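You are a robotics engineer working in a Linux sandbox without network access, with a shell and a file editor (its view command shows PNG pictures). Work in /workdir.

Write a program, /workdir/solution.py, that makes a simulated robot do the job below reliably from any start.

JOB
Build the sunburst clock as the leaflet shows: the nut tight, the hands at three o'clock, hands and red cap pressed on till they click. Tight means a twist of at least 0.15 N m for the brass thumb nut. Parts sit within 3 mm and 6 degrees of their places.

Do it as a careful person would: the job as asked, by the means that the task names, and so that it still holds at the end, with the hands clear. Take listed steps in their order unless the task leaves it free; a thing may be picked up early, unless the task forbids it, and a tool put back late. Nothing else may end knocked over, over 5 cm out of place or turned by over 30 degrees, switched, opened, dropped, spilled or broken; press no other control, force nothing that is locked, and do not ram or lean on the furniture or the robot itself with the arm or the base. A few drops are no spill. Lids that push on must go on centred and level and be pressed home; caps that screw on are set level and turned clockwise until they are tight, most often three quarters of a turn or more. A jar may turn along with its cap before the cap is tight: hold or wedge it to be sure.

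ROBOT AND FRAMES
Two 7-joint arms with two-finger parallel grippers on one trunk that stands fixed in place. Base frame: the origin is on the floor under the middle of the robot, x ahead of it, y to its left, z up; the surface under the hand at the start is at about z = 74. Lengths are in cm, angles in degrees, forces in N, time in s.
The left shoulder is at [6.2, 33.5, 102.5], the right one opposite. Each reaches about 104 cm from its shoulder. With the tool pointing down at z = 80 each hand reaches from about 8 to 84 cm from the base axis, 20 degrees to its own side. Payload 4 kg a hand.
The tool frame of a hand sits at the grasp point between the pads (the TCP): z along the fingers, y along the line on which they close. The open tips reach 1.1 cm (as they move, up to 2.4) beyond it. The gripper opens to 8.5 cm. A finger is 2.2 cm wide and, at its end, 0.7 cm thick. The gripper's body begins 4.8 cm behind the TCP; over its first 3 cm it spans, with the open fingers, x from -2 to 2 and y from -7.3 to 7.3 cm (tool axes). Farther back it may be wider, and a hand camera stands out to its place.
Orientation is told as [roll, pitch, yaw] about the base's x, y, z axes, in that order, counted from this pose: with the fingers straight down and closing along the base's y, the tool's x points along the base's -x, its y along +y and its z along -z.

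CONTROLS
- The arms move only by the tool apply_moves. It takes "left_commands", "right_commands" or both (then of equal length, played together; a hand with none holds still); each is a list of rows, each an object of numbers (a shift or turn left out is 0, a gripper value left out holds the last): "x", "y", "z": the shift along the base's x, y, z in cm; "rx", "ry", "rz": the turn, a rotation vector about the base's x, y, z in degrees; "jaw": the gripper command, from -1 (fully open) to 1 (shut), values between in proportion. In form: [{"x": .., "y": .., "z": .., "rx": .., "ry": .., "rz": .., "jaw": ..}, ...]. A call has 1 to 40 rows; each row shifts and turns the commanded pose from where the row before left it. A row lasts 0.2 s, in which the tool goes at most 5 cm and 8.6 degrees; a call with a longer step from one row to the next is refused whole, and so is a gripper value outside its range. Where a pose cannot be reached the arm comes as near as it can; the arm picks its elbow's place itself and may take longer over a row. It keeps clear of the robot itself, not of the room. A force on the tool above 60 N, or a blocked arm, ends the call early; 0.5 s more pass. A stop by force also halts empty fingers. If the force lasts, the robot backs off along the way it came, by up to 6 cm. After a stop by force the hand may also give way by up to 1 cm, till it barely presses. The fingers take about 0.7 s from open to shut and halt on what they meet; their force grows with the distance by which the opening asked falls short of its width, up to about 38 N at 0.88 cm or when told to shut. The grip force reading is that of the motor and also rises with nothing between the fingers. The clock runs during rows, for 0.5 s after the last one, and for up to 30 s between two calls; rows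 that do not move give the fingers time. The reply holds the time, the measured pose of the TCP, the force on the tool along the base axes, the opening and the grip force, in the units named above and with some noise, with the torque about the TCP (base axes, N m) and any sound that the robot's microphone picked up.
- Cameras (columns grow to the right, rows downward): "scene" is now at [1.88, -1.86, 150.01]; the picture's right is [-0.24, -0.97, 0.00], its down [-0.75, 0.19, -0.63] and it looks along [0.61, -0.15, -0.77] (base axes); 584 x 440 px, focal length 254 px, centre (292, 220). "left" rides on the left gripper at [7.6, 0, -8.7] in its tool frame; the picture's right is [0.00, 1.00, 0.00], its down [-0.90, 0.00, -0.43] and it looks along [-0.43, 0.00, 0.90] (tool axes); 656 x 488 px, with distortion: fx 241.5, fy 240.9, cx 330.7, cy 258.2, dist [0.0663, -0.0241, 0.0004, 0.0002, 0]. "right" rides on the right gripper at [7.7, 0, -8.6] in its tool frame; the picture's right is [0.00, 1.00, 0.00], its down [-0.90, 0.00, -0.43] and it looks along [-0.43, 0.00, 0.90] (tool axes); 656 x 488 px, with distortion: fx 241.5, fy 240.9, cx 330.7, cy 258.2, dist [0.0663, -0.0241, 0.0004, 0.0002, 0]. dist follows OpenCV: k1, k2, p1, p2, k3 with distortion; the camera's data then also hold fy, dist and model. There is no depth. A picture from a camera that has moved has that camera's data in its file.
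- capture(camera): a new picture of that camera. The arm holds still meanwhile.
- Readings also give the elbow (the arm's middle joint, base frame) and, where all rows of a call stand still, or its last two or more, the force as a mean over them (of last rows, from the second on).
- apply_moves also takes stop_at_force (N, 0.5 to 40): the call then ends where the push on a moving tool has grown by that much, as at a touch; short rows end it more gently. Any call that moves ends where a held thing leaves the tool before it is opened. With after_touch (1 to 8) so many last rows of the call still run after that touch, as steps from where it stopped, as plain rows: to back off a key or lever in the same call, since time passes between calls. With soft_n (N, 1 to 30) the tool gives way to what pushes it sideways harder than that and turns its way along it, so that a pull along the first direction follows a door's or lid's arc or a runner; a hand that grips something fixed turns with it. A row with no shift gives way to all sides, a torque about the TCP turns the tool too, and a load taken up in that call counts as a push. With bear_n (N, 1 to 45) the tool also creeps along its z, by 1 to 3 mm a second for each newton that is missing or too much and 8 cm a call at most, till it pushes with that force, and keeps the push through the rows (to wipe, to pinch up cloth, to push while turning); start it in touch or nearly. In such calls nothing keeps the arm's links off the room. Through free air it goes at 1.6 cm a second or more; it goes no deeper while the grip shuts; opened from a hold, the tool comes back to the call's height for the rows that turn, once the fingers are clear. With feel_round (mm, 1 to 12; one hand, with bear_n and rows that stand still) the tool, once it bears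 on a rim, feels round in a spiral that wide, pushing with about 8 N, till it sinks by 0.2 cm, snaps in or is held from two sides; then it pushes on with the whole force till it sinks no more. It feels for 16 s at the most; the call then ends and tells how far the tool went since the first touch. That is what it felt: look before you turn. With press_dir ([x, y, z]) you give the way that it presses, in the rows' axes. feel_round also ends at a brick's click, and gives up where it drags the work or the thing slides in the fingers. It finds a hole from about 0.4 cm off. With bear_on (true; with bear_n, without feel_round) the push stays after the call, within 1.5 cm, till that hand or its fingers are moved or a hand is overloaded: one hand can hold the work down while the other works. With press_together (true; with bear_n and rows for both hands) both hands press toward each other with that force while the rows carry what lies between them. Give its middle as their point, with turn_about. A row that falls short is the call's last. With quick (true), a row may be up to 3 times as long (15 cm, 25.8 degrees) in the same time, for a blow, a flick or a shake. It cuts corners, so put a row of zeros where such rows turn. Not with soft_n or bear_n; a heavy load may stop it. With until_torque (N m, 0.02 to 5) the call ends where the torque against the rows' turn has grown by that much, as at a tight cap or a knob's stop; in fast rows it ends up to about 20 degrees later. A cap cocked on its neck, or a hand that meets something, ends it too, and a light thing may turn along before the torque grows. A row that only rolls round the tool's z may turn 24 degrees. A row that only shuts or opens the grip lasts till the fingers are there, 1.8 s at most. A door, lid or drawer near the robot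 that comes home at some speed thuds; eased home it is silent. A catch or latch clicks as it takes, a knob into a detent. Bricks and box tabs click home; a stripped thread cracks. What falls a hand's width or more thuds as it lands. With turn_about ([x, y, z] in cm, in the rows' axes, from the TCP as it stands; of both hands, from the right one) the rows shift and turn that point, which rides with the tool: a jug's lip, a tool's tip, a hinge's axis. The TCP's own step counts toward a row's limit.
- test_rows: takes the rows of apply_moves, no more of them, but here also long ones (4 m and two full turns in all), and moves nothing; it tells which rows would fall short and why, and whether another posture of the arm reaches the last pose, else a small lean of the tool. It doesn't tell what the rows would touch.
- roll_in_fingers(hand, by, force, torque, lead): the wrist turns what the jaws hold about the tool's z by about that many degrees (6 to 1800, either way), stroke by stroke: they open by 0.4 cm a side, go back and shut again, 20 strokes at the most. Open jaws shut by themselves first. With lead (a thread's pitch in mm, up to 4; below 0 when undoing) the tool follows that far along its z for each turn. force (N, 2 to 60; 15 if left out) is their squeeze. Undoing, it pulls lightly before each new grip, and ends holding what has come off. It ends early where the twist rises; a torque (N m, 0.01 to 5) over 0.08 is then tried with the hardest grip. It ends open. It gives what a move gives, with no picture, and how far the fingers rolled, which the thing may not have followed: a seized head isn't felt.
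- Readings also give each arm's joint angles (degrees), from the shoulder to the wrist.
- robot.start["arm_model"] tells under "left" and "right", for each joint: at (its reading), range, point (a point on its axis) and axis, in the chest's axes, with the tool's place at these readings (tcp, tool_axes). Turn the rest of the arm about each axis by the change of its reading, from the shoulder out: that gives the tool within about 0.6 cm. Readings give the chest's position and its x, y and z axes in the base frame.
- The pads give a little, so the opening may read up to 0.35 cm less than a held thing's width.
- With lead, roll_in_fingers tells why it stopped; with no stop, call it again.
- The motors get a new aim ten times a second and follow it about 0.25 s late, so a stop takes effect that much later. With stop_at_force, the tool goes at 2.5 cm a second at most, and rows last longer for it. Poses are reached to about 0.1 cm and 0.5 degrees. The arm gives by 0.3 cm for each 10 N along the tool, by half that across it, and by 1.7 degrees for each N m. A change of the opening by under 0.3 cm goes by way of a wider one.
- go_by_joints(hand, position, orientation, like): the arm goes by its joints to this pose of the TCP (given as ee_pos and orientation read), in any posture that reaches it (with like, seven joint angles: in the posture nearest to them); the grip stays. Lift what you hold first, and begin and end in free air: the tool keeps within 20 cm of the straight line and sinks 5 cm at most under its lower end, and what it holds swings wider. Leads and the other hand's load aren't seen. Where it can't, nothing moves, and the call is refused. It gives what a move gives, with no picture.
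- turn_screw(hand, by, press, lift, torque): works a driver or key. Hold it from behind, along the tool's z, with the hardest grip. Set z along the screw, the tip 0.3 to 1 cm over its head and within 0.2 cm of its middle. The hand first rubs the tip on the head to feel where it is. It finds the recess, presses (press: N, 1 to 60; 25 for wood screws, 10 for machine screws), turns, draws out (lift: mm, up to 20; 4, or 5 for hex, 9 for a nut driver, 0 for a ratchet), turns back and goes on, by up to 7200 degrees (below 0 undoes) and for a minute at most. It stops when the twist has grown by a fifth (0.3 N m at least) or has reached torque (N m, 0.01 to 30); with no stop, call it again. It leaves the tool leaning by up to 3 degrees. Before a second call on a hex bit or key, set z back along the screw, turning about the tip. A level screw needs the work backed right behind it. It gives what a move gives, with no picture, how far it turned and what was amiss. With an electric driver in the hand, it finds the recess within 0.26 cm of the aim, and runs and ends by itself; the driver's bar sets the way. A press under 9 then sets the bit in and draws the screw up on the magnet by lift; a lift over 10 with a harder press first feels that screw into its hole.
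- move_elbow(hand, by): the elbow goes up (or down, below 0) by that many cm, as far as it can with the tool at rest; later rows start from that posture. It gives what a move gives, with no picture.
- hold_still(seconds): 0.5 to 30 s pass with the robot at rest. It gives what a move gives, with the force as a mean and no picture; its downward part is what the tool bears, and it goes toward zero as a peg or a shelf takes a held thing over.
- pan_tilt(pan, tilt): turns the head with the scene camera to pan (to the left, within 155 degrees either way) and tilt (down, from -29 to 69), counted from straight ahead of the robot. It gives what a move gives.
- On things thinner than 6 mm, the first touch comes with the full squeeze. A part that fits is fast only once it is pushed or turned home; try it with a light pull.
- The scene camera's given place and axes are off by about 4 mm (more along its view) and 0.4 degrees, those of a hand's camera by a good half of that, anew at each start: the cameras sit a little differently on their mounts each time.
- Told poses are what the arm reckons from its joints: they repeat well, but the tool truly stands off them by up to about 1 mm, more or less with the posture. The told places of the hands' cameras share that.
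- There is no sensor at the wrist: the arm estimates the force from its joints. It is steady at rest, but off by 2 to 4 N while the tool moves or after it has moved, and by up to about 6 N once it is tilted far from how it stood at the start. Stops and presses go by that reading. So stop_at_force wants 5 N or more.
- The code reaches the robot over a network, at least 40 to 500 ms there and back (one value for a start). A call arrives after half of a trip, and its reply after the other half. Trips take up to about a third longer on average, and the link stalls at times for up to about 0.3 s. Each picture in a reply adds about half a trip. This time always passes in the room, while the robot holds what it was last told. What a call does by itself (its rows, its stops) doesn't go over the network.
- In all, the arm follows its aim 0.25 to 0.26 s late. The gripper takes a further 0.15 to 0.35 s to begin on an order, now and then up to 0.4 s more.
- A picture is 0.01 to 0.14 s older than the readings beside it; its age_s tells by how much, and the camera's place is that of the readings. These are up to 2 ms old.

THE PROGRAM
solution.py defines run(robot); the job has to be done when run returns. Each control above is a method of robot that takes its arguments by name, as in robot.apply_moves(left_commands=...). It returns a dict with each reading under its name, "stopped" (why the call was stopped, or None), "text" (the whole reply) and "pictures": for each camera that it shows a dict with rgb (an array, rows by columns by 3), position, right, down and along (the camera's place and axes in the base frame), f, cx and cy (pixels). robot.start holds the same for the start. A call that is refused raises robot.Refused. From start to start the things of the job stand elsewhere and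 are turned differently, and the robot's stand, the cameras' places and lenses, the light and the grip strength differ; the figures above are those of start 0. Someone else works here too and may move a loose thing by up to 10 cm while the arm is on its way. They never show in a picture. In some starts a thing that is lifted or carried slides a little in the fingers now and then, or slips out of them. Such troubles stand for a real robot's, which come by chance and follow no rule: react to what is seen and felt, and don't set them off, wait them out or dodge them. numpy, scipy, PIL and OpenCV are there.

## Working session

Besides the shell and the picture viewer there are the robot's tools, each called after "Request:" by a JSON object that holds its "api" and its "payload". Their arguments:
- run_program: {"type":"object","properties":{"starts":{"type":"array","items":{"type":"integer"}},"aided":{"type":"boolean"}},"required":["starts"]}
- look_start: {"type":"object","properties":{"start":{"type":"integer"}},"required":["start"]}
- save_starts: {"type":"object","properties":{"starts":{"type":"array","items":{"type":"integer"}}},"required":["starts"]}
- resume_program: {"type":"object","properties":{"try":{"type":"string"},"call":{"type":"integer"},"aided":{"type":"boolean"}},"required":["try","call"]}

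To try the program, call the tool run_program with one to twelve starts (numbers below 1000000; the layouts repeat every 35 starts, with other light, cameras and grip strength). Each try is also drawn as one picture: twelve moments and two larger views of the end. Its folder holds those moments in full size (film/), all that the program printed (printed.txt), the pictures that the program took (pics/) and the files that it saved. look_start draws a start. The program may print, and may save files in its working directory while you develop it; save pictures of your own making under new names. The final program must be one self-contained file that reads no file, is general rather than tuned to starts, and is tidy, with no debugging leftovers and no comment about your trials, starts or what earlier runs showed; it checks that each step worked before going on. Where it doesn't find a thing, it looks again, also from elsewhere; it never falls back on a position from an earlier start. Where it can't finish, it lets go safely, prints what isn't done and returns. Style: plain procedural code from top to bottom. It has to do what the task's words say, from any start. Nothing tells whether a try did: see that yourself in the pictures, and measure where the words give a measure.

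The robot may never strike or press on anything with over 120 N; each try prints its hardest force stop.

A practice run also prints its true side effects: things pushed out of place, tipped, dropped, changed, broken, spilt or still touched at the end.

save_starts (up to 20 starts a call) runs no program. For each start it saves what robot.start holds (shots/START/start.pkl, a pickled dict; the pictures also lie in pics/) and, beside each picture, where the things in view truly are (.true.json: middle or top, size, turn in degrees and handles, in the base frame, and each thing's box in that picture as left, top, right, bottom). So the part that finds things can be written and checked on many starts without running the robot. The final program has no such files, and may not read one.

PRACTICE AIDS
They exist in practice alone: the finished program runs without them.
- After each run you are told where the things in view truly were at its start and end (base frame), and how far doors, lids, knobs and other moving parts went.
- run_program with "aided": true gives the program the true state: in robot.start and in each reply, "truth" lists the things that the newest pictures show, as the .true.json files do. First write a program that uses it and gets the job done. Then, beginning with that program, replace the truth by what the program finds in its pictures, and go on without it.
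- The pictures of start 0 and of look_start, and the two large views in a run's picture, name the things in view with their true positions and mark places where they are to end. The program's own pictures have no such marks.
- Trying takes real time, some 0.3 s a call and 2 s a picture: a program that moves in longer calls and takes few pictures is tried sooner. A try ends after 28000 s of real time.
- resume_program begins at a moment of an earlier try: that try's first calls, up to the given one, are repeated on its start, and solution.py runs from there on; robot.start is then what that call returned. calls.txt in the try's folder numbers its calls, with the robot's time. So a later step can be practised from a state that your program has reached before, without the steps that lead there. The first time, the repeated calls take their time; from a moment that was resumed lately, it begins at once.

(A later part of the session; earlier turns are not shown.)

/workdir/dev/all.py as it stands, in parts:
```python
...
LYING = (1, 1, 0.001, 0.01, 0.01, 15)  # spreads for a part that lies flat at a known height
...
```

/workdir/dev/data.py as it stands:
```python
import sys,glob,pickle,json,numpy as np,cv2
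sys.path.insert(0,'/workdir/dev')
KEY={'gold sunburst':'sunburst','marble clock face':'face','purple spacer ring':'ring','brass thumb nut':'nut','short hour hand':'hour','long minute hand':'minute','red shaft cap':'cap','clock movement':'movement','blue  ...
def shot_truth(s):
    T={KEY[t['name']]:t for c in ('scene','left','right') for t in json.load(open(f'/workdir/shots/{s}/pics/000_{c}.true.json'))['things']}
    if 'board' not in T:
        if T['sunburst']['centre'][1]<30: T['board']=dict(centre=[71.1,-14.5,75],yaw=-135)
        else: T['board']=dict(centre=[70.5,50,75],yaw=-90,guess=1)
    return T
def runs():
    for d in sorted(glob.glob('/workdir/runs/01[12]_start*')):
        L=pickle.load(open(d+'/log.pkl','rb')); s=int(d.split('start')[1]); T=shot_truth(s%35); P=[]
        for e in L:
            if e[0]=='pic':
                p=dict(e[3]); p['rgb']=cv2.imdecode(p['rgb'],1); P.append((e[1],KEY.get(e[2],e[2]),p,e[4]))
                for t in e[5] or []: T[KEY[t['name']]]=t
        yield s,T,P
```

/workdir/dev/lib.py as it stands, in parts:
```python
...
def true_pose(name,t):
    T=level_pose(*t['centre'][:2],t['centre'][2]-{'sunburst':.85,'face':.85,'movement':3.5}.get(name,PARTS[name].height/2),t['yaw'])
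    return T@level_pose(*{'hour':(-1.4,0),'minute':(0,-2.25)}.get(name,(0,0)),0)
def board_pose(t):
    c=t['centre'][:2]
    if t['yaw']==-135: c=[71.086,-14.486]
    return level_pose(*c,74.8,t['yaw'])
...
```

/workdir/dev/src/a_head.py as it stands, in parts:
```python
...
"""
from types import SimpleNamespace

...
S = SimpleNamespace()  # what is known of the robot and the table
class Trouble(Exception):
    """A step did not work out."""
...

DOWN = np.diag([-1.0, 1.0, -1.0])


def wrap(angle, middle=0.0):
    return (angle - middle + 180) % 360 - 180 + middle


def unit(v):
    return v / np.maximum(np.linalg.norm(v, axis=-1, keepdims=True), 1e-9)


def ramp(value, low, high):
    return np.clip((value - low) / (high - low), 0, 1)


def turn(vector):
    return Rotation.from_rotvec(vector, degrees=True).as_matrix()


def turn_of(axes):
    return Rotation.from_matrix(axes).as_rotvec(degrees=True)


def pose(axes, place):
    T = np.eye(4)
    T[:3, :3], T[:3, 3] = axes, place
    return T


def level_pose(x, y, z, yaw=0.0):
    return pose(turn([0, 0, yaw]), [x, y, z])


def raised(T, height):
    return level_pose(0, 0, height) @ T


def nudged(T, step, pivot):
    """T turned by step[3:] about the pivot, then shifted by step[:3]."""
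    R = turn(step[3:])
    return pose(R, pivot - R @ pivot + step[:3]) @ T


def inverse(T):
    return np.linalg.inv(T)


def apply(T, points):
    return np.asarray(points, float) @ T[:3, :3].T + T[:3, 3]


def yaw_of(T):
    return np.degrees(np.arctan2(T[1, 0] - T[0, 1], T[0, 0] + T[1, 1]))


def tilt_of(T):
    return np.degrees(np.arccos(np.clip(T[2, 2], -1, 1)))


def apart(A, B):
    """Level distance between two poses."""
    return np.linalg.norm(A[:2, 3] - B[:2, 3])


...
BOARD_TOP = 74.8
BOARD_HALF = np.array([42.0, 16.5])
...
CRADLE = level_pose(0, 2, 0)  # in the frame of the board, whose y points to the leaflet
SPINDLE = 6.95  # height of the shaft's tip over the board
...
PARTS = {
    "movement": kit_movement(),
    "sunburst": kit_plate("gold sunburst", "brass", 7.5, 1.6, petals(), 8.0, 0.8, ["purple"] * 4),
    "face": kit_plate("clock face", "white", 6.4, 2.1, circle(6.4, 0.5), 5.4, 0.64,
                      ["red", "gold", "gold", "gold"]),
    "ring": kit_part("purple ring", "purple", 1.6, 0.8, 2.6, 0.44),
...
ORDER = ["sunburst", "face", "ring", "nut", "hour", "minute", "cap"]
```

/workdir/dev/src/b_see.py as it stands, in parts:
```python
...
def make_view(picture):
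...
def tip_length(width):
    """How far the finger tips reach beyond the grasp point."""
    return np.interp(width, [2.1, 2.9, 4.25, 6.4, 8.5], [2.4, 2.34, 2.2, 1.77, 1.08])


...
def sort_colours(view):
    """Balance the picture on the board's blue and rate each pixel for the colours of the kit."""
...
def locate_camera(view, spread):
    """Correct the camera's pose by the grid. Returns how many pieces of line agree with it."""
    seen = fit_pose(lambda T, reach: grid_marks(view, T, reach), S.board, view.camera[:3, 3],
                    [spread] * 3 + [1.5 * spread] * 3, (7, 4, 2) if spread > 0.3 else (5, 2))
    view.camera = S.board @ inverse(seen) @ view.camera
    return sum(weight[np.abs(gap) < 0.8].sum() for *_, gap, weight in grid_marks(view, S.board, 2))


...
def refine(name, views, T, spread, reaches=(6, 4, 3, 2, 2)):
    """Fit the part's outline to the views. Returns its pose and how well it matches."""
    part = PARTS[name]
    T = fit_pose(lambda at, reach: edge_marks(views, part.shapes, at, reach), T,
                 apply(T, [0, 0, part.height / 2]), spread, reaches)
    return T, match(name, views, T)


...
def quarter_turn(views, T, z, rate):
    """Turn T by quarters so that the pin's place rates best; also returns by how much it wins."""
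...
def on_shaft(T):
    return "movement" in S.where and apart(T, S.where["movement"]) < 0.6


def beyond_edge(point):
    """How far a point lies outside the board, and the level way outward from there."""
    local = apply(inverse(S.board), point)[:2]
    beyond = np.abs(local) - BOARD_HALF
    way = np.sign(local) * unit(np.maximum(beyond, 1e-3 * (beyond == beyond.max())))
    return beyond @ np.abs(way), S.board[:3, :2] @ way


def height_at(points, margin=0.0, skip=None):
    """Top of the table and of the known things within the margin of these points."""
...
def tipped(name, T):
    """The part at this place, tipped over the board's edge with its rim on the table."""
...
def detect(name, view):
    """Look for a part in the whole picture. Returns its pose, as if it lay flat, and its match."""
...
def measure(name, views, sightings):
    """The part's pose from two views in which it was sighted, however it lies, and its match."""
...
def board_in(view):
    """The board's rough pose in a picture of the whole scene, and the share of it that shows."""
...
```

```bash
cd /workdir/dev; python3 - <<'E'
s=open('src/a_head.py').read()
s=s.replace('''    T = np.eye(4)
    T[:3, :3], T[:3, 3] = axes, place
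    return T
''','''    T = np.zeros(np.shape(axes)[:-2] + (4, 4))
    T[..., :3, :3], T[..., :3, 3], T[..., 3, 3] = axes, place, 1
    return T
''')
s=s.replace("np.arctan2(T[1, 0] - T[0, 1], T[0, 0] + T[1, 1])","np.arctan2(T[..., 1, 0] - T[..., 0, 1], T[..., 0, 0] + T[..., 1, 1])")
s=s.replace('''DOWN = np.diag([-1.0, 1.0, -1.0])
''','''UP = np.array([0.0, 0.0, 1.0])
DOWN = np.diag([-1.0, 1.0, -1.0])  # the tool's axes with the fingers straight down
''')
open('src/a_head.py','w').write(s)
E
cat > src/c_arm.py <<'E'


# ---------------------------------------------------------------- moving the arm in use

SHOULDER = {"left": np.array([6.2, 33.5, 102.5]), "right": np.array([6.2, -33.5, 102.5])}
SIDE = {"left": -1, "right": 1}
UPPER_ARM, FOREARM, WRIST_TO_TOOL = 42.1, 31.4, 30.95
OPEN = 8.5


def reading(name):
    return np.array(S.reply[f"{S.hand}_{name}"])


def told_tool():
    axes = Rotation.from_euler("xyz", reading("orientation"), degrees=True).as_matrix()
    return pose(axes @ DOWN, reading("ee_pos"))


def tool():
    return S.drift[S.hand] @ told_tool()


def posture(hand, T):
    """For tool poses T: the wrist's distance and bearing from the shoulder, its roll and its bend."""
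    wrist = T[..., :3, 3] - WRIST_TO_TOOL * T[..., :3, 2] - SHOULDER[hand]
    reach, bearing = np.linalg.norm(wrist, axis=-1), np.arctan2(wrist[..., 1], wrist[..., 0])
    cosine = (reach ** 2 + FOREARM ** 2 - UPPER_ARM ** 2) / (2 * reach * FOREARM)
    slope = np.arcsin(wrist[..., 2] / reach) - np.arccos(np.clip(cosine, -1, 1))
    forearm = np.stack([np.cos(slope) * np.cos(bearing), np.cos(slope) * np.sin(bearing), np.sin(slope)], -1)
    roll = wrap(SIDE[hand] * (yaw_of(T[..., :3, :3] @ DOWN) - np.degrees(bearing)), 180)
    return reach, np.degrees(bearing), roll, np.degrees(np.arccos((forearm * T[..., :3, 2]).sum(-1)))


def strain(hand, T):
    """How near the tool poses are to the arm's limits; infinite beyond them."""
    reach, _, roll, bend = posture(hand, T)
    nearness = ramp(reach, 69, 71.5) + 2 * ramp(np.abs(roll - 180), 115, 155) + ramp(bend, 100, 108)
    return np.where((reach > 30) & (reach < 71.5) & (np.abs(roll - 180) < 155) & (bend < 108), nearness, np.inf)


def gripper_discs(width):
    """Level discs (x, y, z and radius in the tool's frame) that cover the gripper from below."""
    half, tip = width / 2, tip_length(width)
    finger = np.array([(x, half + 0.4, tip, 0.55) for x in (-1.1, 0, 1.1)]
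                      + [(0, half + 1, tip - 1.5, 1.3), (0, half + 2.5, tip - 3.2, 1.7), (0, 5.5, -4, 2.3)])
    return np.r_[finger, finger * [1, -1, 1, 1], [(0, 0, -4.6, 2.5), (4, 0, -5.8, 3), (7.6, 0, -6.5, 3.5)]]


def part_discs(name, T):
    """The same for a part at the pose T."""
    bumps = np.array(PARTS[name].bumps)
    return np.c_[apply(T, bumps[:, :3] * [1, 1, 0]), bumps[:, 2]]


def clearance(T, discs, margin=0.0, skip=None):
    """The least height of the discs over what stands under them, for poses T."""
    points = np.einsum("...ij,kj->...ki", T[..., :3, :3], discs[:, :3]) + T[..., None, :3, 3]
    return (points[..., 2] - height_at(points, discs[:, 3] + margin, skip)).min(-1)


def poses_between(start, goal, step, swing):
    """Tool poses in steps of at most step cm and swing degrees; the wrist rolls the way it can."""
    (_, bearing, roll, _), (_, goal_bearing, goal_roll, _) = posture(S.hand, start), posture(S.hand, goal)
    yaws = np.array([bearing + SIDE[S.hand] * wrap(roll, reading("joint angles")[6] + 180),
                     goal_bearing + SIDE[S.hand] * goal_roll])
    leans = [turn_of(T[:3, :3] @ DOWN @ turn(-yaw * UP)) for T, yaw in zip((start, goal), yaws)]
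    angle = abs(yaws[1] - yaws[0]) + np.linalg.norm(leans[1] - leans[0])
    count = int(max(np.linalg.norm((goal - start)[:3, 3]) / step, angle / swing)) + 2
    axes = turn(np.linspace(*leans, count)) @ turn(np.linspace(*yaws, count)[:, None] * UP) @ DOWN
    return pose(axes, np.linspace(start[:3, 3], goal[:3, 3], count))


def follow(way, width=None, **limits):
    """Move the tool from where it is through these poses. Tells why it stopped early, if it did."""
    rows, aim = [], told_tool()
    for T in inverse(S.drift[S.hand]) @ np.array(way):
        shift, spin = np.round([(T - aim)[:3, 3], turn_of(T[:3, :3] @ aim[:3, :3].T)], 2)
        aim = pose(turn(spin) @ aim[:3, :3], aim[:3, 3] + shift)
        rows.append(dict(zip(("x", "y", "z", "rx", "ry", "rz"), np.r_[shift, spin].tolist())))
        if width is not None:
            rows[-1]["jaw"] = 1 - 2 * width / OPEN
    for first in range(0, len(rows), 40):
        S.reply = S.robot.apply_moves(**{f"{S.hand}_commands": rows[first:first + 40]}, **limits)
        if S.reply["stopped"]:
            break
    return S.reply["stopped"]


def move(goal, step=1.0, swing=4.0, **limits):
    return follow(poses_between(tool(), goal, step, swing)[1:], **limits)


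def set_fingers(width):
    S.reply = S.robot.apply_moves(**{f"{S.hand}_commands": [{"jaw": 1 - 2 * width / OPEN}]})


def travel(goal, width=None):
    """Go to the goal over whatever stands in the way; a load is carried slowly and low."""
    step, swing, height = (1.5, 5, 1.2) if S.load else (3.3, 8, 3)
    discs = np.r_[gripper_discs(reading("grip_width")), gripper_discs(width or reading("grip_width"))]
    if S.load:
        discs = np.r_[discs, part_discs(S.load, S.hold)]
    for _ in range(2):
        way = poses_between(tool(), goal, step, swing)
        lifts = np.maximum(height - clearance(way, discs, 2.0, S.load), BOARD_TOP + 2.4 + height - way[:, 2, 3])
        lifts = ndimage.maximum_filter1d(np.maximum(lifts, 0), 3)
        index = np.arange(len(way))
        lifts = (lifts - 0.9 * step * np.abs(index[:, None] - index)).max(1)
        rise = [raised(way[0], z) for z in np.linspace(0, lifts[0], int(lifts[0] / step) + 2)[1:]]
        sink = [raised(goal, z) for z in np.linspace(lifts[-1], 0, int(lifts[-1] / step) + 2)]
        if width is not None and follow(rise):
            raise Trouble("the arm was stopped on its way up")
        across = [raised(T, z) for T, z in zip(way, lifts)]
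        stopped = follow((rise if width is None else []) + across + sink, width)
        if stopped:
            raise Trouble(f"the arm was stopped: {stopped}")
        miss = inverse(goal) @ tool()
        if np.linalg.norm(miss[:3, 3]) < 0.6 and np.linalg.norm(turn_of(miss[:3, :3])) < 2:
            return
    raise Trouble("the arm does not get there")


def rest_pose(hand):
    return pose(turn(SIDE[hand] * 90 * UP) @ DOWN, SHOULDER[hand] + [38, -12 * SIDE[hand], -4])


def unfold():
    """Bring the arm to its rest pose with the elbow up, however it stood."""
    rest = rest_pose(S.hand)
    _, bearing, roll, _ = posture(S.hand, rest)
    try:
        S.reply = S.robot.go_by_joints(hand=S.hand, position=rest[:3, 3].tolist(),
                                       orientation=[0, 0, float(yaw_of(rest[:3, :3] @ DOWN))],
                                       like=[float(SIDE[S.hand] * bearing), 16, 0, 100, 0, 64, float(roll - 180)])
    except S.robot.Refused:
        move(rest, 4, 8)
E
cat > src/d_look.py <<'E'


# ---------------------------------------------------------------- looking

def take_picture():
    """A picture of the hand's camera, placed where the arm reckons it to be."""
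    view = make_view(S.robot.capture(camera=S.hand)["pictures"][S.hand])
    view.told = view.camera
    view.camera = S.bias[S.hand] @ view.told @ S.mount.get(S.hand, np.eye(4))
    view.tool, view.width = S.bias[S.hand] @ view.told @ inverse(S.lens[S.hand]), reading("grip_width")
    sort_colours(view)
    return view


def look():
    """A picture placed by the board's grid, which also tells how far the arm's readings are off."""
    view = take_picture()
    reckoned = view.camera
    enough = locate_camera(view, 0.12) > 30
    correction = view.camera @ inverse(reckoned)
    if not enough or np.linalg.norm((correction @ view.tool - view.tool)[:3, 3]) > 0.45:
        correction = np.eye(4)
    view.camera, view.tool = correction @ reckoned, correction @ view.tool
    S.drift[S.hand] = correction @ S.bias[S.hand]
    return view


def go_to_see(point, roll, offset):
    """Bring the point to this offset in the tool's frame, leaning no more than the reach requires."""
    outward = unit((point - SHOULDER[S.hand]) * [1, 1, 0])
    yaw = np.degrees(np.arctan2(outward[1], outward[0])) + SIDE[S.hand] * roll
    for lean in range(0, 65, 5):
        axes = turn(lean * np.cross(outward, UP)) @ turn(yaw * UP) @ DOWN
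        T = pose(axes, point - axes @ offset)
        T = raised(T, max(3 - clearance(T, gripper_discs(OPEN), 2.0), BOARD_TOP + SPINDLE + 3.5 - T[2, 3], 0))
        if posture(S.hand, T)[0] < 70.5:
            break
    travel(T, OPEN)


def find_board():
    pan, tilt = S.reply["head pan, tilt"]
    for more in (0, 30, -30, 60, -60):
        S.reply = S.robot.pan_tilt(pan=pan + more, tilt=tilt)
        S.board, share = board_in(make_view(S.robot.capture(camera="scene")["pictures"]["scene"]))
        if share > 0.5:
            return
    raise Trouble("the project board is not to be seen")


def circle_round(point, first_roll):
    """Three pictures of a point on the board, with the hand rolled a third of a turn between them."""
    views = []
    for roll in (0, 120, 240):
        go_to_see(point, first_roll + roll, [0, 0, 14])
        views.append(take_picture())
    return views


def calibrate(views):
    """From views placed by the grid, work out how the camera truly sits on the hand."""
    if min([locate_camera(view, 0.4) for view in views]) < 30:
        raise Trouble("the board's grid is not to be seen")

    def unpack(p):
        return nudged(np.eye(4), np.r_[p[:3], 0, 0, p[3]], S.board[:3, 3]), pose(turn(p[7:]), p[4:7])

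    def misfit(p):
        bias, mount = unpack(p)
        errors = [inverse(view.camera) @ bias @ view.told @ mount for view in views]
        return np.concatenate([np.r_[E[:3, 3] / 0.04, turn_of(E[:3, :3]) / 0.1] for E in errors]
                              + [p / [1, 1, 0.05, 2, 0.25, 0.25, 0.25, 0.3, 0.3, 0.3]])

    fit = least_squares(misfit, np.zeros(10))
    if np.abs(fit.fun).max() > 8:
        raise Trouble("the views of the grid disagree")
    S.bias[S.hand], S.mount[S.hand] = unpack(fit.x)


def find_movement(first_roll):
    """Fix the board's place by the movement in its cradle, and measure the movement."""
    views = circle_round(apply(S.board, [0, -1, 0]), first_roll)
    sightings = [T for T, score in (detect("movement", view) for view in views) if score > 0.35]
    if len(sightings) < 2:
        raise Trouble("the movement is not to be seen")
    place = np.mean([T[:3, 3] for T in sightings], 0)
    S.board = pose(S.board[:3, :3], place) @ inverse(CRADLE)
    calibrate(views)
    T, score = refine("movement", views, S.board @ CRADLE, LYING)
    if score < 0.35 or apart(T, S.board @ CRADLE) > 0.6:
        raise Trouble("the movement is not in its cradle")
    S.where["movement"] = quarter_turn(views, T, 2.4, pin_shine)[0]


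def use(hand):
    """Go on with this arm; the other one makes room."""
    if hand != S.hand:
        travel(rest_pose(S.hand))
        S.hand = hand
    if hand not in S.mount:
        spots = apply(S.board, [[x, -4, 0] for x in range(-32, 33, 4)])
        calibrate(circle_round(min(spots, key=lambda spot: np.linalg.norm(spot - SHOULDER[hand])), 60))


def survey(names):
    """Look over the board, from other sides too, till these parts are found."""
    best = {name: 0.28 if PARTS[name].plate else 0.42 for name in names}
    for roll, y in ((180, 0), (110, -8), (250, 8)):
        for x in (0, 26, -28):
            use(S.main)
            go_to_see(apply(S.board, [x, y, 0]), roll, [6, 0, 22])
            view = look()
            for name in names:
                T, score = detect(name, view)
                if score > best[name]:
                    S.where[name], best[name] = T, score
        if all(name in S.where for name in names):
            return


def inspect(name):
    """Measure from close by and from two sides how the part lies; search for it where it has gone."""
    span = PARTS[name].span
    for rolls in ((225, 135), (270, 180), (90, 180), (135, 225)):
        if name not in S.where:
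            survey([name])
        views, sightings = [], []
        for roll in rolls if name in S.where else ():
            place = S.where[name][:3, 3]
            distance = {hand: np.linalg.norm((place - SHOULDER[hand])[:2]) for hand in SIDE}
            use(S.main if distance[S.main] < 86 else min(SIDE, key=distance.get))
            go_to_see(place, roll, [0.9 + 0.37 * span, 0, 8.4 + 0.5 * span])
            view = look()
            T, score = detect(name, view)
            if score > (0.25 if PARTS[name].plate else 0.4):
                S.where[name] = T
                views.append(view)
                sightings.append(T)
        if len(views) == 2:
            T, score = measure(name, views, sightings)
            if score > 0.45:
                S.where[name] = T
                return
        if not views:
            S.where.pop(name, None)
    raise Trouble(f"the {PARTS[name].title} is not to be found")
E
cat > src/e_plan.py <<'E'


# ---------------------------------------------------------------- planning

def seat_of(name):
    return S.where["movement"] @ level_pose(0, 0, PARTS[name].seat)


def opening_for(name):
    return PARTS[name].width + 1.6


def grasps(name):
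    """Tool poses in the part's frame that hold it, how awkward each is, and which suit mounting."""
    part, found = PARTS[name], []
    for handle in part.handles:
        facing = np.degrees(np.arctan2(-handle[1], -handle[0])) if part.plate else part.pointer or 0
        for twist, lean in product(range(-180, 180, 15), (0, 5, 10, 15, 20, 30, 40, -10, -20)):
            axes = turn((facing + twist + 180) * UP) @ turn([0, lean, 0]) @ DOWN
            off_middle = np.clip(-lean / 30, -0.5, 0.5)
            height = 0.2 + (1.1 - abs(off_middle)) * abs(np.sin(np.radians(lean)))
            if height > 0.5 + 0.15 * part.plate:
                continue
            grasp = pose(axes, handle + height * UP - axes @ [off_middle, 0, tip_length(part.width)])
            askew = abs(twist) if part.plate else min(abs(twist), 200 - abs(twist)) * (part.pointer is not None)
            suits = abs(lean) <= 20 and askew <= 135 if part.plate else lean == 0 and askew <= 50
            found.append((grasp, abs(lean) / 10 + askew / 40, suits))
    return [np.array(column) for column in zip(*found)]


def effort(hand, name, tools, lift):
    """How hard it is to hold the part with the tool at these poses, coming from lift cm above."""
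    discs = gripper_discs(opening_for(name))
    cost = np.maximum(strain(hand, tools), strain(hand, raised(tools, lift)))
    cost = cost + 1.0 * (clearance(tools, discs, 0.6, name) < 0.08)
    return np.where(clearance(tools, discs, 0.0, name) < 0.08, np.inf, cost)


def room_from_sunburst(name, T):
    """How far the part at T is from the rim of the mounted sunburst."""
    discs = part_discs(name, T)
    gaps = np.linalg.norm(discs[:, :2] - S.where["movement"][:2, 3], axis=1) - discs[:, 3]
    return np.inf if name == "sunburst" else gaps.min() - PARTS["sunburst"].span


def free_places(name):
    """Poses at which the part could be set down on the board, each with the cost of getting there."""
    now, places = S.where[name], []
    for x, y in product(range(-36, 37, 3), range(-12, 13, 3)):
        spot = apply(S.board, [x, y, 0])
        if (np.abs([x, y]) + PARTS[name].span > BOARD_HALF - 1).any() or height_at(spot, 3, name) > BOARD_TOP:
            continue
        for spin in range(-180, 180, 30):
            T = level_pose(*spot, yaw_of(now) + spin)
            if room_from_sunburst(name, T) > 3 and clearance(raised(T, 0.1), part_discs(name, np.eye(4)), 2.5, name) > 0:
                places.append((apart(T, now) / 10 + abs(spin) / 90 + abs(y) / 10, T))
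    return sorted(places, key=lambda place: place[0])


def plan(name, to_clock):
    """Choose the arm and the grasp, and the pose to bring the part to: its seat or a better place."""
    part, now = PARTS[name], S.where[name]
    holds, awkward, suits = grasps(name)
    spins = [0] if part.marks else range(-180, 180, 15)
    seats = np.array([seat_of(name) @ level_pose(0, 0, 0, spin) for spin in spins])
    spinning = np.abs(wrap(yaw_of(seats) - yaw_of(now)))[:, None] / 180
    taking, mounting, best = {}, {}, (np.inf,)
    for hand in SIDE:
        penalty = awkward + 2 * (hand != S.main)
        taking[hand] = penalty + effort(hand, name, now @ holds, 3)
        costs = spinning + effort(hand, name, seats[:, None] @ holds, SPINDLE + 1.2 - part.seat)
        mounting[hand] = np.where(suits, penalty + costs.min(0), np.inf)
        direct = taking[hand] + mounting[hand] - penalty
        i = direct.argmin()
        if to_clock and (tilt_of(now) < 3 or on_shaft(now)) and direct[i] < best[0]:
            best = direct[i], hand, holds[i], seats[costs[:, i].argmin()]
    if best[0] < 6 or on_shaft(now):
        places = []
    else:
        places = free_places(name)
    for cost, T in places:
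        cost += 3 + min(taking[hand].min() for hand in SIDE) / 2
        if cost > best[0]:
            break
        there = {hand: effort(hand, name, T @ holds, 3) for hand in SIDE}
        onward = min((there[hand] + mounting[hand]).min() for hand in SIDE)
        for hand in SIDE:
            i = (taking[hand] + there[hand]).argmin()
            total = cost + onward + (taking[hand][i] + there[hand][i] - min(t.min() for t in taking.values())) / 2
            if total < best[0]:
                best = total, hand, holds[i], T
    if len(best) == 1:
        raise Trouble(f"the {part.title} cannot be grasped where it lies")
    return best[1:]
E
sed -i 's/^from types import SimpleNamespace/from itertools import product\nfrom types import SimpleNamespace/' src/a_head.py
cat > t11.py <<'E'
from lib import *
import time
for s in range(35):
    T=shot_truth(s)
    if T['board'].get('guess'): T['board']['centre']=[65,56]
    if 'movement' in T: S.board=level_pose(*T['movement']['centre'][:2],74.8,T['board']['yaw'])@inverse(CRADLE)
    else: S.board=board_pose(T['board'])
    S.where={n:true_pose(n,T[n]) for n in ORDER if n in T}; S.where['movement']=S.board@CRADLE; S.done=[]
    for n in ORDER:
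        if n in T and T[n]['tilt']:
            d,o=beyond_edge(S.where[n][:3,3]); S.where[n]=tipped(n,level_pose(*(S.where[n][:3,3]-o*np.sin(np.radians(T[n]['tilt']))*PARTS[n].height/2),T[n]['yaw']))
    S.main=min(SIDE,key=lambda h:np.linalg.norm(S.where['movement'][:3,3]-SHOULDER[h])); out=[]; t0=time.time()
    def step(n,clock):
        h,g,G=plan(n,clock); lean=np.degrees(np.arccos(-g[2,2]))
        out.append('%s:%s%s%s'%(n,'' if h==S.main else '*','' if lean<1 else 'L%.0f'%lean,'' if on_shaft(G) else '>(%.0f,%.0f)'%tuple(apply(inverse(S.board),G[:3,3])[:2]))); S.where[n]=G
        return on_shaft(G)
    try:
        for n in ORDER:
            if n in T and room_from_sunburst(n,S.where[n])<1.3: out.append('aside'); step(n,False)
        for n in ORDER:
            if n not in T: out.append(n+'?'); continue
            for k in range(4):
                if step(n,True): break
            S.done.append(n)
    except Trouble as e: out.append('FAIL '+str(e))
    print(s,S.main[0],' '.join(o for o in out if not o.endswith(':')),'%.1fs'%(time.time()-t0))
E
python3 t11.py
```

```text
0 r sunburst:L40>(-21,-0) sunburst:L20 4.3s
1 l aside face:>(21,6) minute:Lnan cap:L15>(36,0) 1.9s
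2 r aside face:>(21,0) aside ring:>(9,-12) sunburst:*L30>(-21,-0) sunburst:L20 4.8s
3 l ring:L10>(30,9) 1.5s
4 r sunburst:*L40>(-21,-3) sunburst:L20 ring:Lnan 4.0s
5 l face:L5 0.6s
6 r sunburst:L40>(-21,-3) sunburst:L20 ring:>(36,0) 5.0s
7 r aside face:>(21,6) sunburst:L20 0.9s
8 r sunburst:L40>(-21,-3) sunburst:L20 hour:Lnan 3.8s
9 r sunburst:*L40>(-21,-0) sunburst:L20 3.9s
10 r sunburst:L30>(-21,0) sunburst:L20 3.9s
11 l aside ring:>(18,-0) face:L20 hour:>(18,-0) 2.0s
12 r aside FAIL the clock face cannot be grasped where it lies 0.2s
13 r sunburst:L40>(-21,-0) sunburst:L20 hour:Lnan cap:L10>(36,0) 4.0s
14 l  0.5s
15 r aside hour:>(18,-3) sunburst:L30>(-21,-0) sunburst:L20 3.6s
16 l aside face:>(21,3) 0.8s
17 l ring:L15>(36,3) 1.2s
18 r sunburst:L40>(-21,-3) sunburst:L20 ring:>(36,0) 4.0s
19 l aside face:>(21,-0) cap:L5>(36,0) 1.6s
20 l aside face:>(21,6) 0.8s
21 r aside face:>(21,0) sunburst:*L30>(-21,0) sunburst:L20 ring:L20>(36,0) 4.1s
22 l aside face:>(21,0) ring:L15>(33,0) 1.5s
23 r sunburst:L30>(-21,-3) sunburst:L20 cap:L5>(36,0) 4.0s
24 r aside face:>(21,6) sunburst:*L40>(-21,-0) sunburst:L20 hour:Lnan 3.3s
25 l face:L20>(33,6) 0.8s
26 l aside face:>(21,6) ring:>(36,0) nut:*>(36,0) 2.0s
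27 r sunburst:L40>(-21,-0) sunburst:L20 hour:Lnan 3.1s
28 l aside face:>(21,6) aside ring:>(12,-9) sunburst:L5 1.3s
29 r aside face:>(21,6) sunburst:L20 hour:>(15,0) 1.3s
30 l ring:*>(36,0) 1.2s
31 l aside FAIL the clock face cannot be grasped where it lies 0.2s
32 l aside face:>(21,3) ring:L15>(24,-0) 1.5s
33 l aside face:>(21,3) 1.2s
34 r sunburst:L15 0.5s/workdir/dev/t11.py:14: RuntimeWarning: invalid value encountered in arccos
  h,g,G=plan(n,clock); lean=np.degrees(np.arccos(-g[2,2]))
```

```bash
cd /workdir/dev; grep -A10 -E "^(12|31) L" tab.txt | cut -c1-140 | sed 's/\[[^]]*\] \[[^]]*\]//' 
```

```text
(no output)
```

```bash
cd /workdir/dev; python3 - <<'E'
from lib import *
for s in (12,31):
    T=shot_truth(s); B=level_pose(*T['movement']['centre'][:2],74.8,T['board']['yaw'])@inverse(CRADLE)
    print(s,{n:apply(inverse(B),T[n]['centre'])[:2].round(1).tolist() for n in ORDER if n in T})
E
```

```text
12 {'sunburst': [-30.0, 0.7], 'face': [14.6, 8.4], 'ring': [8.0, -9.8], 'nut': [28.2, 4.1], 'hour': [10.0, -3.2], 'minute': [25.3, -7.2], 'cap': [26.9, -12.0]}
31 {'sunburst': [-20.1, 1.4], 'face': [13.8, 6.0], 'ring': [28.8, 10.2], 'nut': [27.1, -1.5], 'hour': [12.7, -15.3], 'minute': [23.4, -14.5], 'cap': [40.1, -11.9]}
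```

```bash
cd /workdir/dev; python3 - <<'E'
s=open('src/e_plan.py').read()
a=s.index('def room_from_sunburst(')
s=s[:a]+'''def room_from_sunburst(name, T):
    """How far the part at poses T is from the rim of the mounted sunburst."""
    discs = part_discs(name, np.eye(4))
    gaps = np.linalg.norm(carried(T, discs)[..., :2] - S.where["movement"][:2, 3], axis=-1) - discs[:, 3]
    return gaps.min(-1) - PARTS["sunburst"].span + 99 * (name == "sunburst")


def free_places(name):
    """Poses at which the part could be set down on the board, with their costs, the best first."""
    now, discs = S.where[name], part_discs(name, np.eye(4))
    x, y, spin = np.mgrid[-36:37:2, -12:13:2, -180:180:30].reshape(3, -1)
    places = pose(turn((yaw_of(now) + spin)[:, None] * UP), apply(S.board, np.c_[x, y, 0 * x]))
    room = room_from_sunburst(name, places)
    free = (clearance(raised(places, 0.1), discs, 1.3, name) > 0) & (room > 1.7)
    cramped = (clearance(raised(places, 0.1), discs, 3.0, name) < 0) * 1.5 + ramp(room, 3.5, 1.7)
    near_edge = ramp(np.maximum(np.abs(x) - BOARD_HALF[0], np.abs(y) - BOARD_HALF[1]) + PARTS[name].span, -8, 2)
    costs = np.linalg.norm((places - now)[:, :2, 3], axis=1) / 10 + np.abs(spin) / 90 + cramped + 2 * near_edge
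    return [(costs[i], places[i]) for i in costs.argsort() if free[i]]


def plan(name, to_clock):
    """Choose the arm and the grasp, and the pose to bring the part to: its seat or a handier place."""
    part, now = PARTS[name], S.where[name]
    holds, awkward, suits = grasps(name)
    spins = np.array([0] if part.marks else range(-180, 180, 15))
    seats = seat_of(name) @ pose(turn(spins[:, None] * UP), 0)
    spinning = np.abs(wrap(yaw_of(seats) - yaw_of(now)))[:, None] / 180
    taking, mounting, best = {}, {}, (np.inf,)
    for hand in SIDE:
        handling = awkward + 2 * (hand != S.main)
        taking[hand] = handling + effort(hand, name, now @ holds, 3)
        seating = spinning + effort(hand, name, seats[:, None] @ holds, SPINDLE + 1.2 - part.seat)
        mounting[hand] = np.where(suits, handling + seating.min(0), np.inf)
        direct = taking[hand] + np.where(suits, seating.min(0), np.inf)
        i = direct.argmin()
        if to_clock and (tilt_of(now) < 3 or on_shaft(now)) and direct[i] < best[0]:
            best = direct[i], hand, holds[i], seats[seating[:, i].argmin()]
    least = sum(min(costs[hand].min() for hand in SIDE) for costs in (taking, mounting))
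    for cost, T in free_places(name) if np.isfinite(least) and not on_shaft(now) else ():
        if 1 + cost + least > best[0]:
            break
        there = {hand: effort(hand, name, T @ holds, 3) for hand in SIDE}
        onward = min((there[hand] + mounting[hand]).min() for hand in SIDE)
        for hand in SIDE:
            totals = 1 + cost + taking[hand] + there[hand] + onward
            if totals.min() < best[0]:
                best = totals.min(), hand, holds[totals.argmin()], T
    if len(best) == 1:
        raise Trouble(f"the {part.title} cannot be grasped where it lies")
    return best[1:]
'''
s=s.replace("suits = abs(lean) <= 20 and askew <= 135 if part.plate else lean == 0 and askew <= 50","suits = askew <= 135 if part.plate else lean == 0 and askew <= 50")
open('src/e_plan.py','w').write(s)
s=open('src/c_arm.py').read()
s=s.replace('''def clearance(T, discs, margin=0.0, skip=None):
    """The least height of the discs over what stands under them, for poses T."""
    points = np.einsum("...ij,kj->...ki", T[..., :3, :3], discs[:, :3]) + T[..., None, :3, 3]
''','''def carried(T, discs):
    return np.einsum("...ij,kj->...ki", T[..., :3, :3], discs[:, :3]) + T[..., None, :3, 3]


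def clearance(T, discs, margin=0.0, skip=None):
    """The least height of the discs over what stands under them, for poses T."""
    points = carried(T, discs)
''')
open('src/c_arm.py','w').write(s)
E
sed -i 's/np.arccos(-g\[2,2\])/np.arccos(min(1,-g[2,2]))/' t11.py; python3 t11.py
```

```text
0 r sunburst:L40 0.7s
1 l aside face:>(20,4) cap:L15>(34,-8) 0.9s
2 r aside face:>(22,2) aside ring:>(8,-12) sunburst:*L30>(-22,0) sunburst:L20 17.5s
3 l ring:L10>(26,6) 0.8s
4 r sunburst:*L30>(-14,-12) sunburst:L10 23.4s
5 l face:L5 0.7s
6 r sunburst:L20>(-14,-12) ring:>(32,6) 19.1s
7 r aside face:>(20,4) sunburst:L30 0.7s
8 r sunburst:L40>(-14,-12) sunburst:L5 20.9s
9 r sunburst:L40>(-14,-12) 19.2s
10 r sunburst:L30 0.6s
11 l aside ring:>(16,6) face:>(28,6) hour:>(14,-6) 1.0s
12 r aside face:>(18,10) aside hour:>(14,-4) sunburst:L40>(-14,-12) 20.5s
13 r sunburst:L40 cap:L10>(34,-8) 0.8s
14 l  0.6s
15 r aside hour:>(16,-4) sunburst:L30 0.7s
16 l aside face:>(22,2) 0.8s
17 l ring:L15>(32,6) 0.8s
18 r sunburst:L30>(-14,-12) ring:>(32,2) 19.9s
19 l aside face:>(22,-0) cap:L5>(34,-6) 0.8s
20 l aside face:>(20,6) 0.7s
21 r aside face:>(22,2) sunburst:L40>(-14,-12) ring:L20>(32,-6) 18.6s
22 l aside face:>(22,2) ring:L15>(32,0) 0.9s
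23 r sunburst:L20>(-14,-12) sunburst:L10 cap:L5>(32,-8) 16.6s
24 r aside face:>(20,4) sunburst:*L40 0.6s
25 l face:L20>(30,4) 0.6s
26 l aside face:>(22,6) ring:>(32,-2) nut:*>(32,0) 0.9s
27 r sunburst:L40 0.5s
28 l aside face:>(22,6) aside ring:>(12,-8) sunburst:L5 0.8s
29 r aside face:>(20,4) sunburst:L20 hour:>(14,-4) 0.6s
30 l ring:*L5>(32,2) 0.7s
31 l aside face:>(20,4) 0.6s
32 l aside face:>(22,2) ring:L15>(26,6) 0.7s
33 l aside face:>(22,2) 0.6s
34 r sunburst:L15 0.5s
```

```bash
cd /workdir/dev; python3 - <<'E'
s=open('src/e_plan.py').read()
s=s.replace('''    cost = cost + 1.0 * (clearance(tools, discs, 0.6, name) < 0.08)
    return np.where(clearance(tools, discs, 0.0, name) < 0.08, np.inf, cost)
''','''    for margin, penalty in ((0.0, np.inf), (0.6, 1.0)):
        left = np.isfinite(cost)
        cost[left] += np.where(clearance(tools[left], discs, margin, name) < 0.08, penalty, 0)
    return cost
''')
s=s.replace('''    free = (clearance(raised(places, 0.1), discs, 1.3, name) > 0) & (room > 1.7)
    cramped = (clearance(raised(places, 0.1), discs, 3.0, name) < 0) * 1.5 + ramp(room, 3.5, 1.7)
    near_edge = ramp(np.maximum(np.abs(x) - BOARD_HALF[0], np.abs(y) - BOARD_HALF[1]) + PARTS[name].span, -8, 2)
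    costs = np.linalg.norm((places - now)[:, :2, 3], axis=1) / 10 + np.abs(spin) / 90 + cramped + 2 * near_edge
    return [(costs[i], places[i]) for i in costs.argsort() if free[i]]
''','''    overhang = np.maximum(np.abs(x) - BOARD_HALF[0], np.abs(y) - BOARD_HALF[1]) + PARTS[name].span
    free = (clearance(raised(places, 0.1), discs, 1.3, name) > 0) & (room > 1.7) & (overhang < 2)
    cramped = (clearance(raised(places, 0.1), discs, 3.0, name) < 0) * 1.5 + ramp(room, 3.5, 1.7)
    costs = np.linalg.norm((places - now)[:, :2, 3], axis=1) / 10 + np.abs(spin) / 90
    costs += cramped + 2 * ramp(overhang, -8, 2)
    return [(costs[i], places[i]) for i in costs.argsort() if free[i]][:600]
''')
open('src/e_plan.py','w').write(s)
E
python3 t11.py | grep " r "
```

```text
0 r sunburst:L40 0.3s
2 r aside face:>(22,2) aside ring:>(8,-12) sunburst:*L30>(-22,0) sunburst:L20 1.7s
4 r sunburst:*L30>(-20,0) sunburst:L30 2.1s
6 r sunburst:L20>(-18,-6) sunburst:L20 ring:>(32,6) 1.8s
7 r aside face:>(20,4) sunburst:L30 0.4s
8 r sunburst:L40>(-20,0) sunburst:L20 1.7s
9 r sunburst:L40>(-20,0) sunburst:L20 1.7s
10 r sunburst:L30 0.3s
12 r aside face:>(18,10) aside hour:>(14,-4) sunburst:L40>(-20,0) sunburst:L20 1.8s
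13 r sunburst:L40 cap:L10>(34,-8) 0.3s
15 r aside hour:>(16,-4) sunburst:L30 0.3s
18 r sunburst:L40>(-20,0) sunburst:L20 ring:>(32,2) 1.7s
21 r aside face:>(22,2) sunburst:*L30>(-20,0) sunburst:L20 ring:L20>(32,-6) 1.8s
23 r sunburst:L20>(-18,-6) sunburst:L20 cap:L5>(32,-8) 1.9s
24 r aside face:>(20,4) sunburst:*L40 0.4s
27 r sunburst:L40 0.3s
29 r aside face:>(20,4) sunburst:L20 hour:>(14,-4) 0.4s
34 r sunburst:L15 0.3s
```

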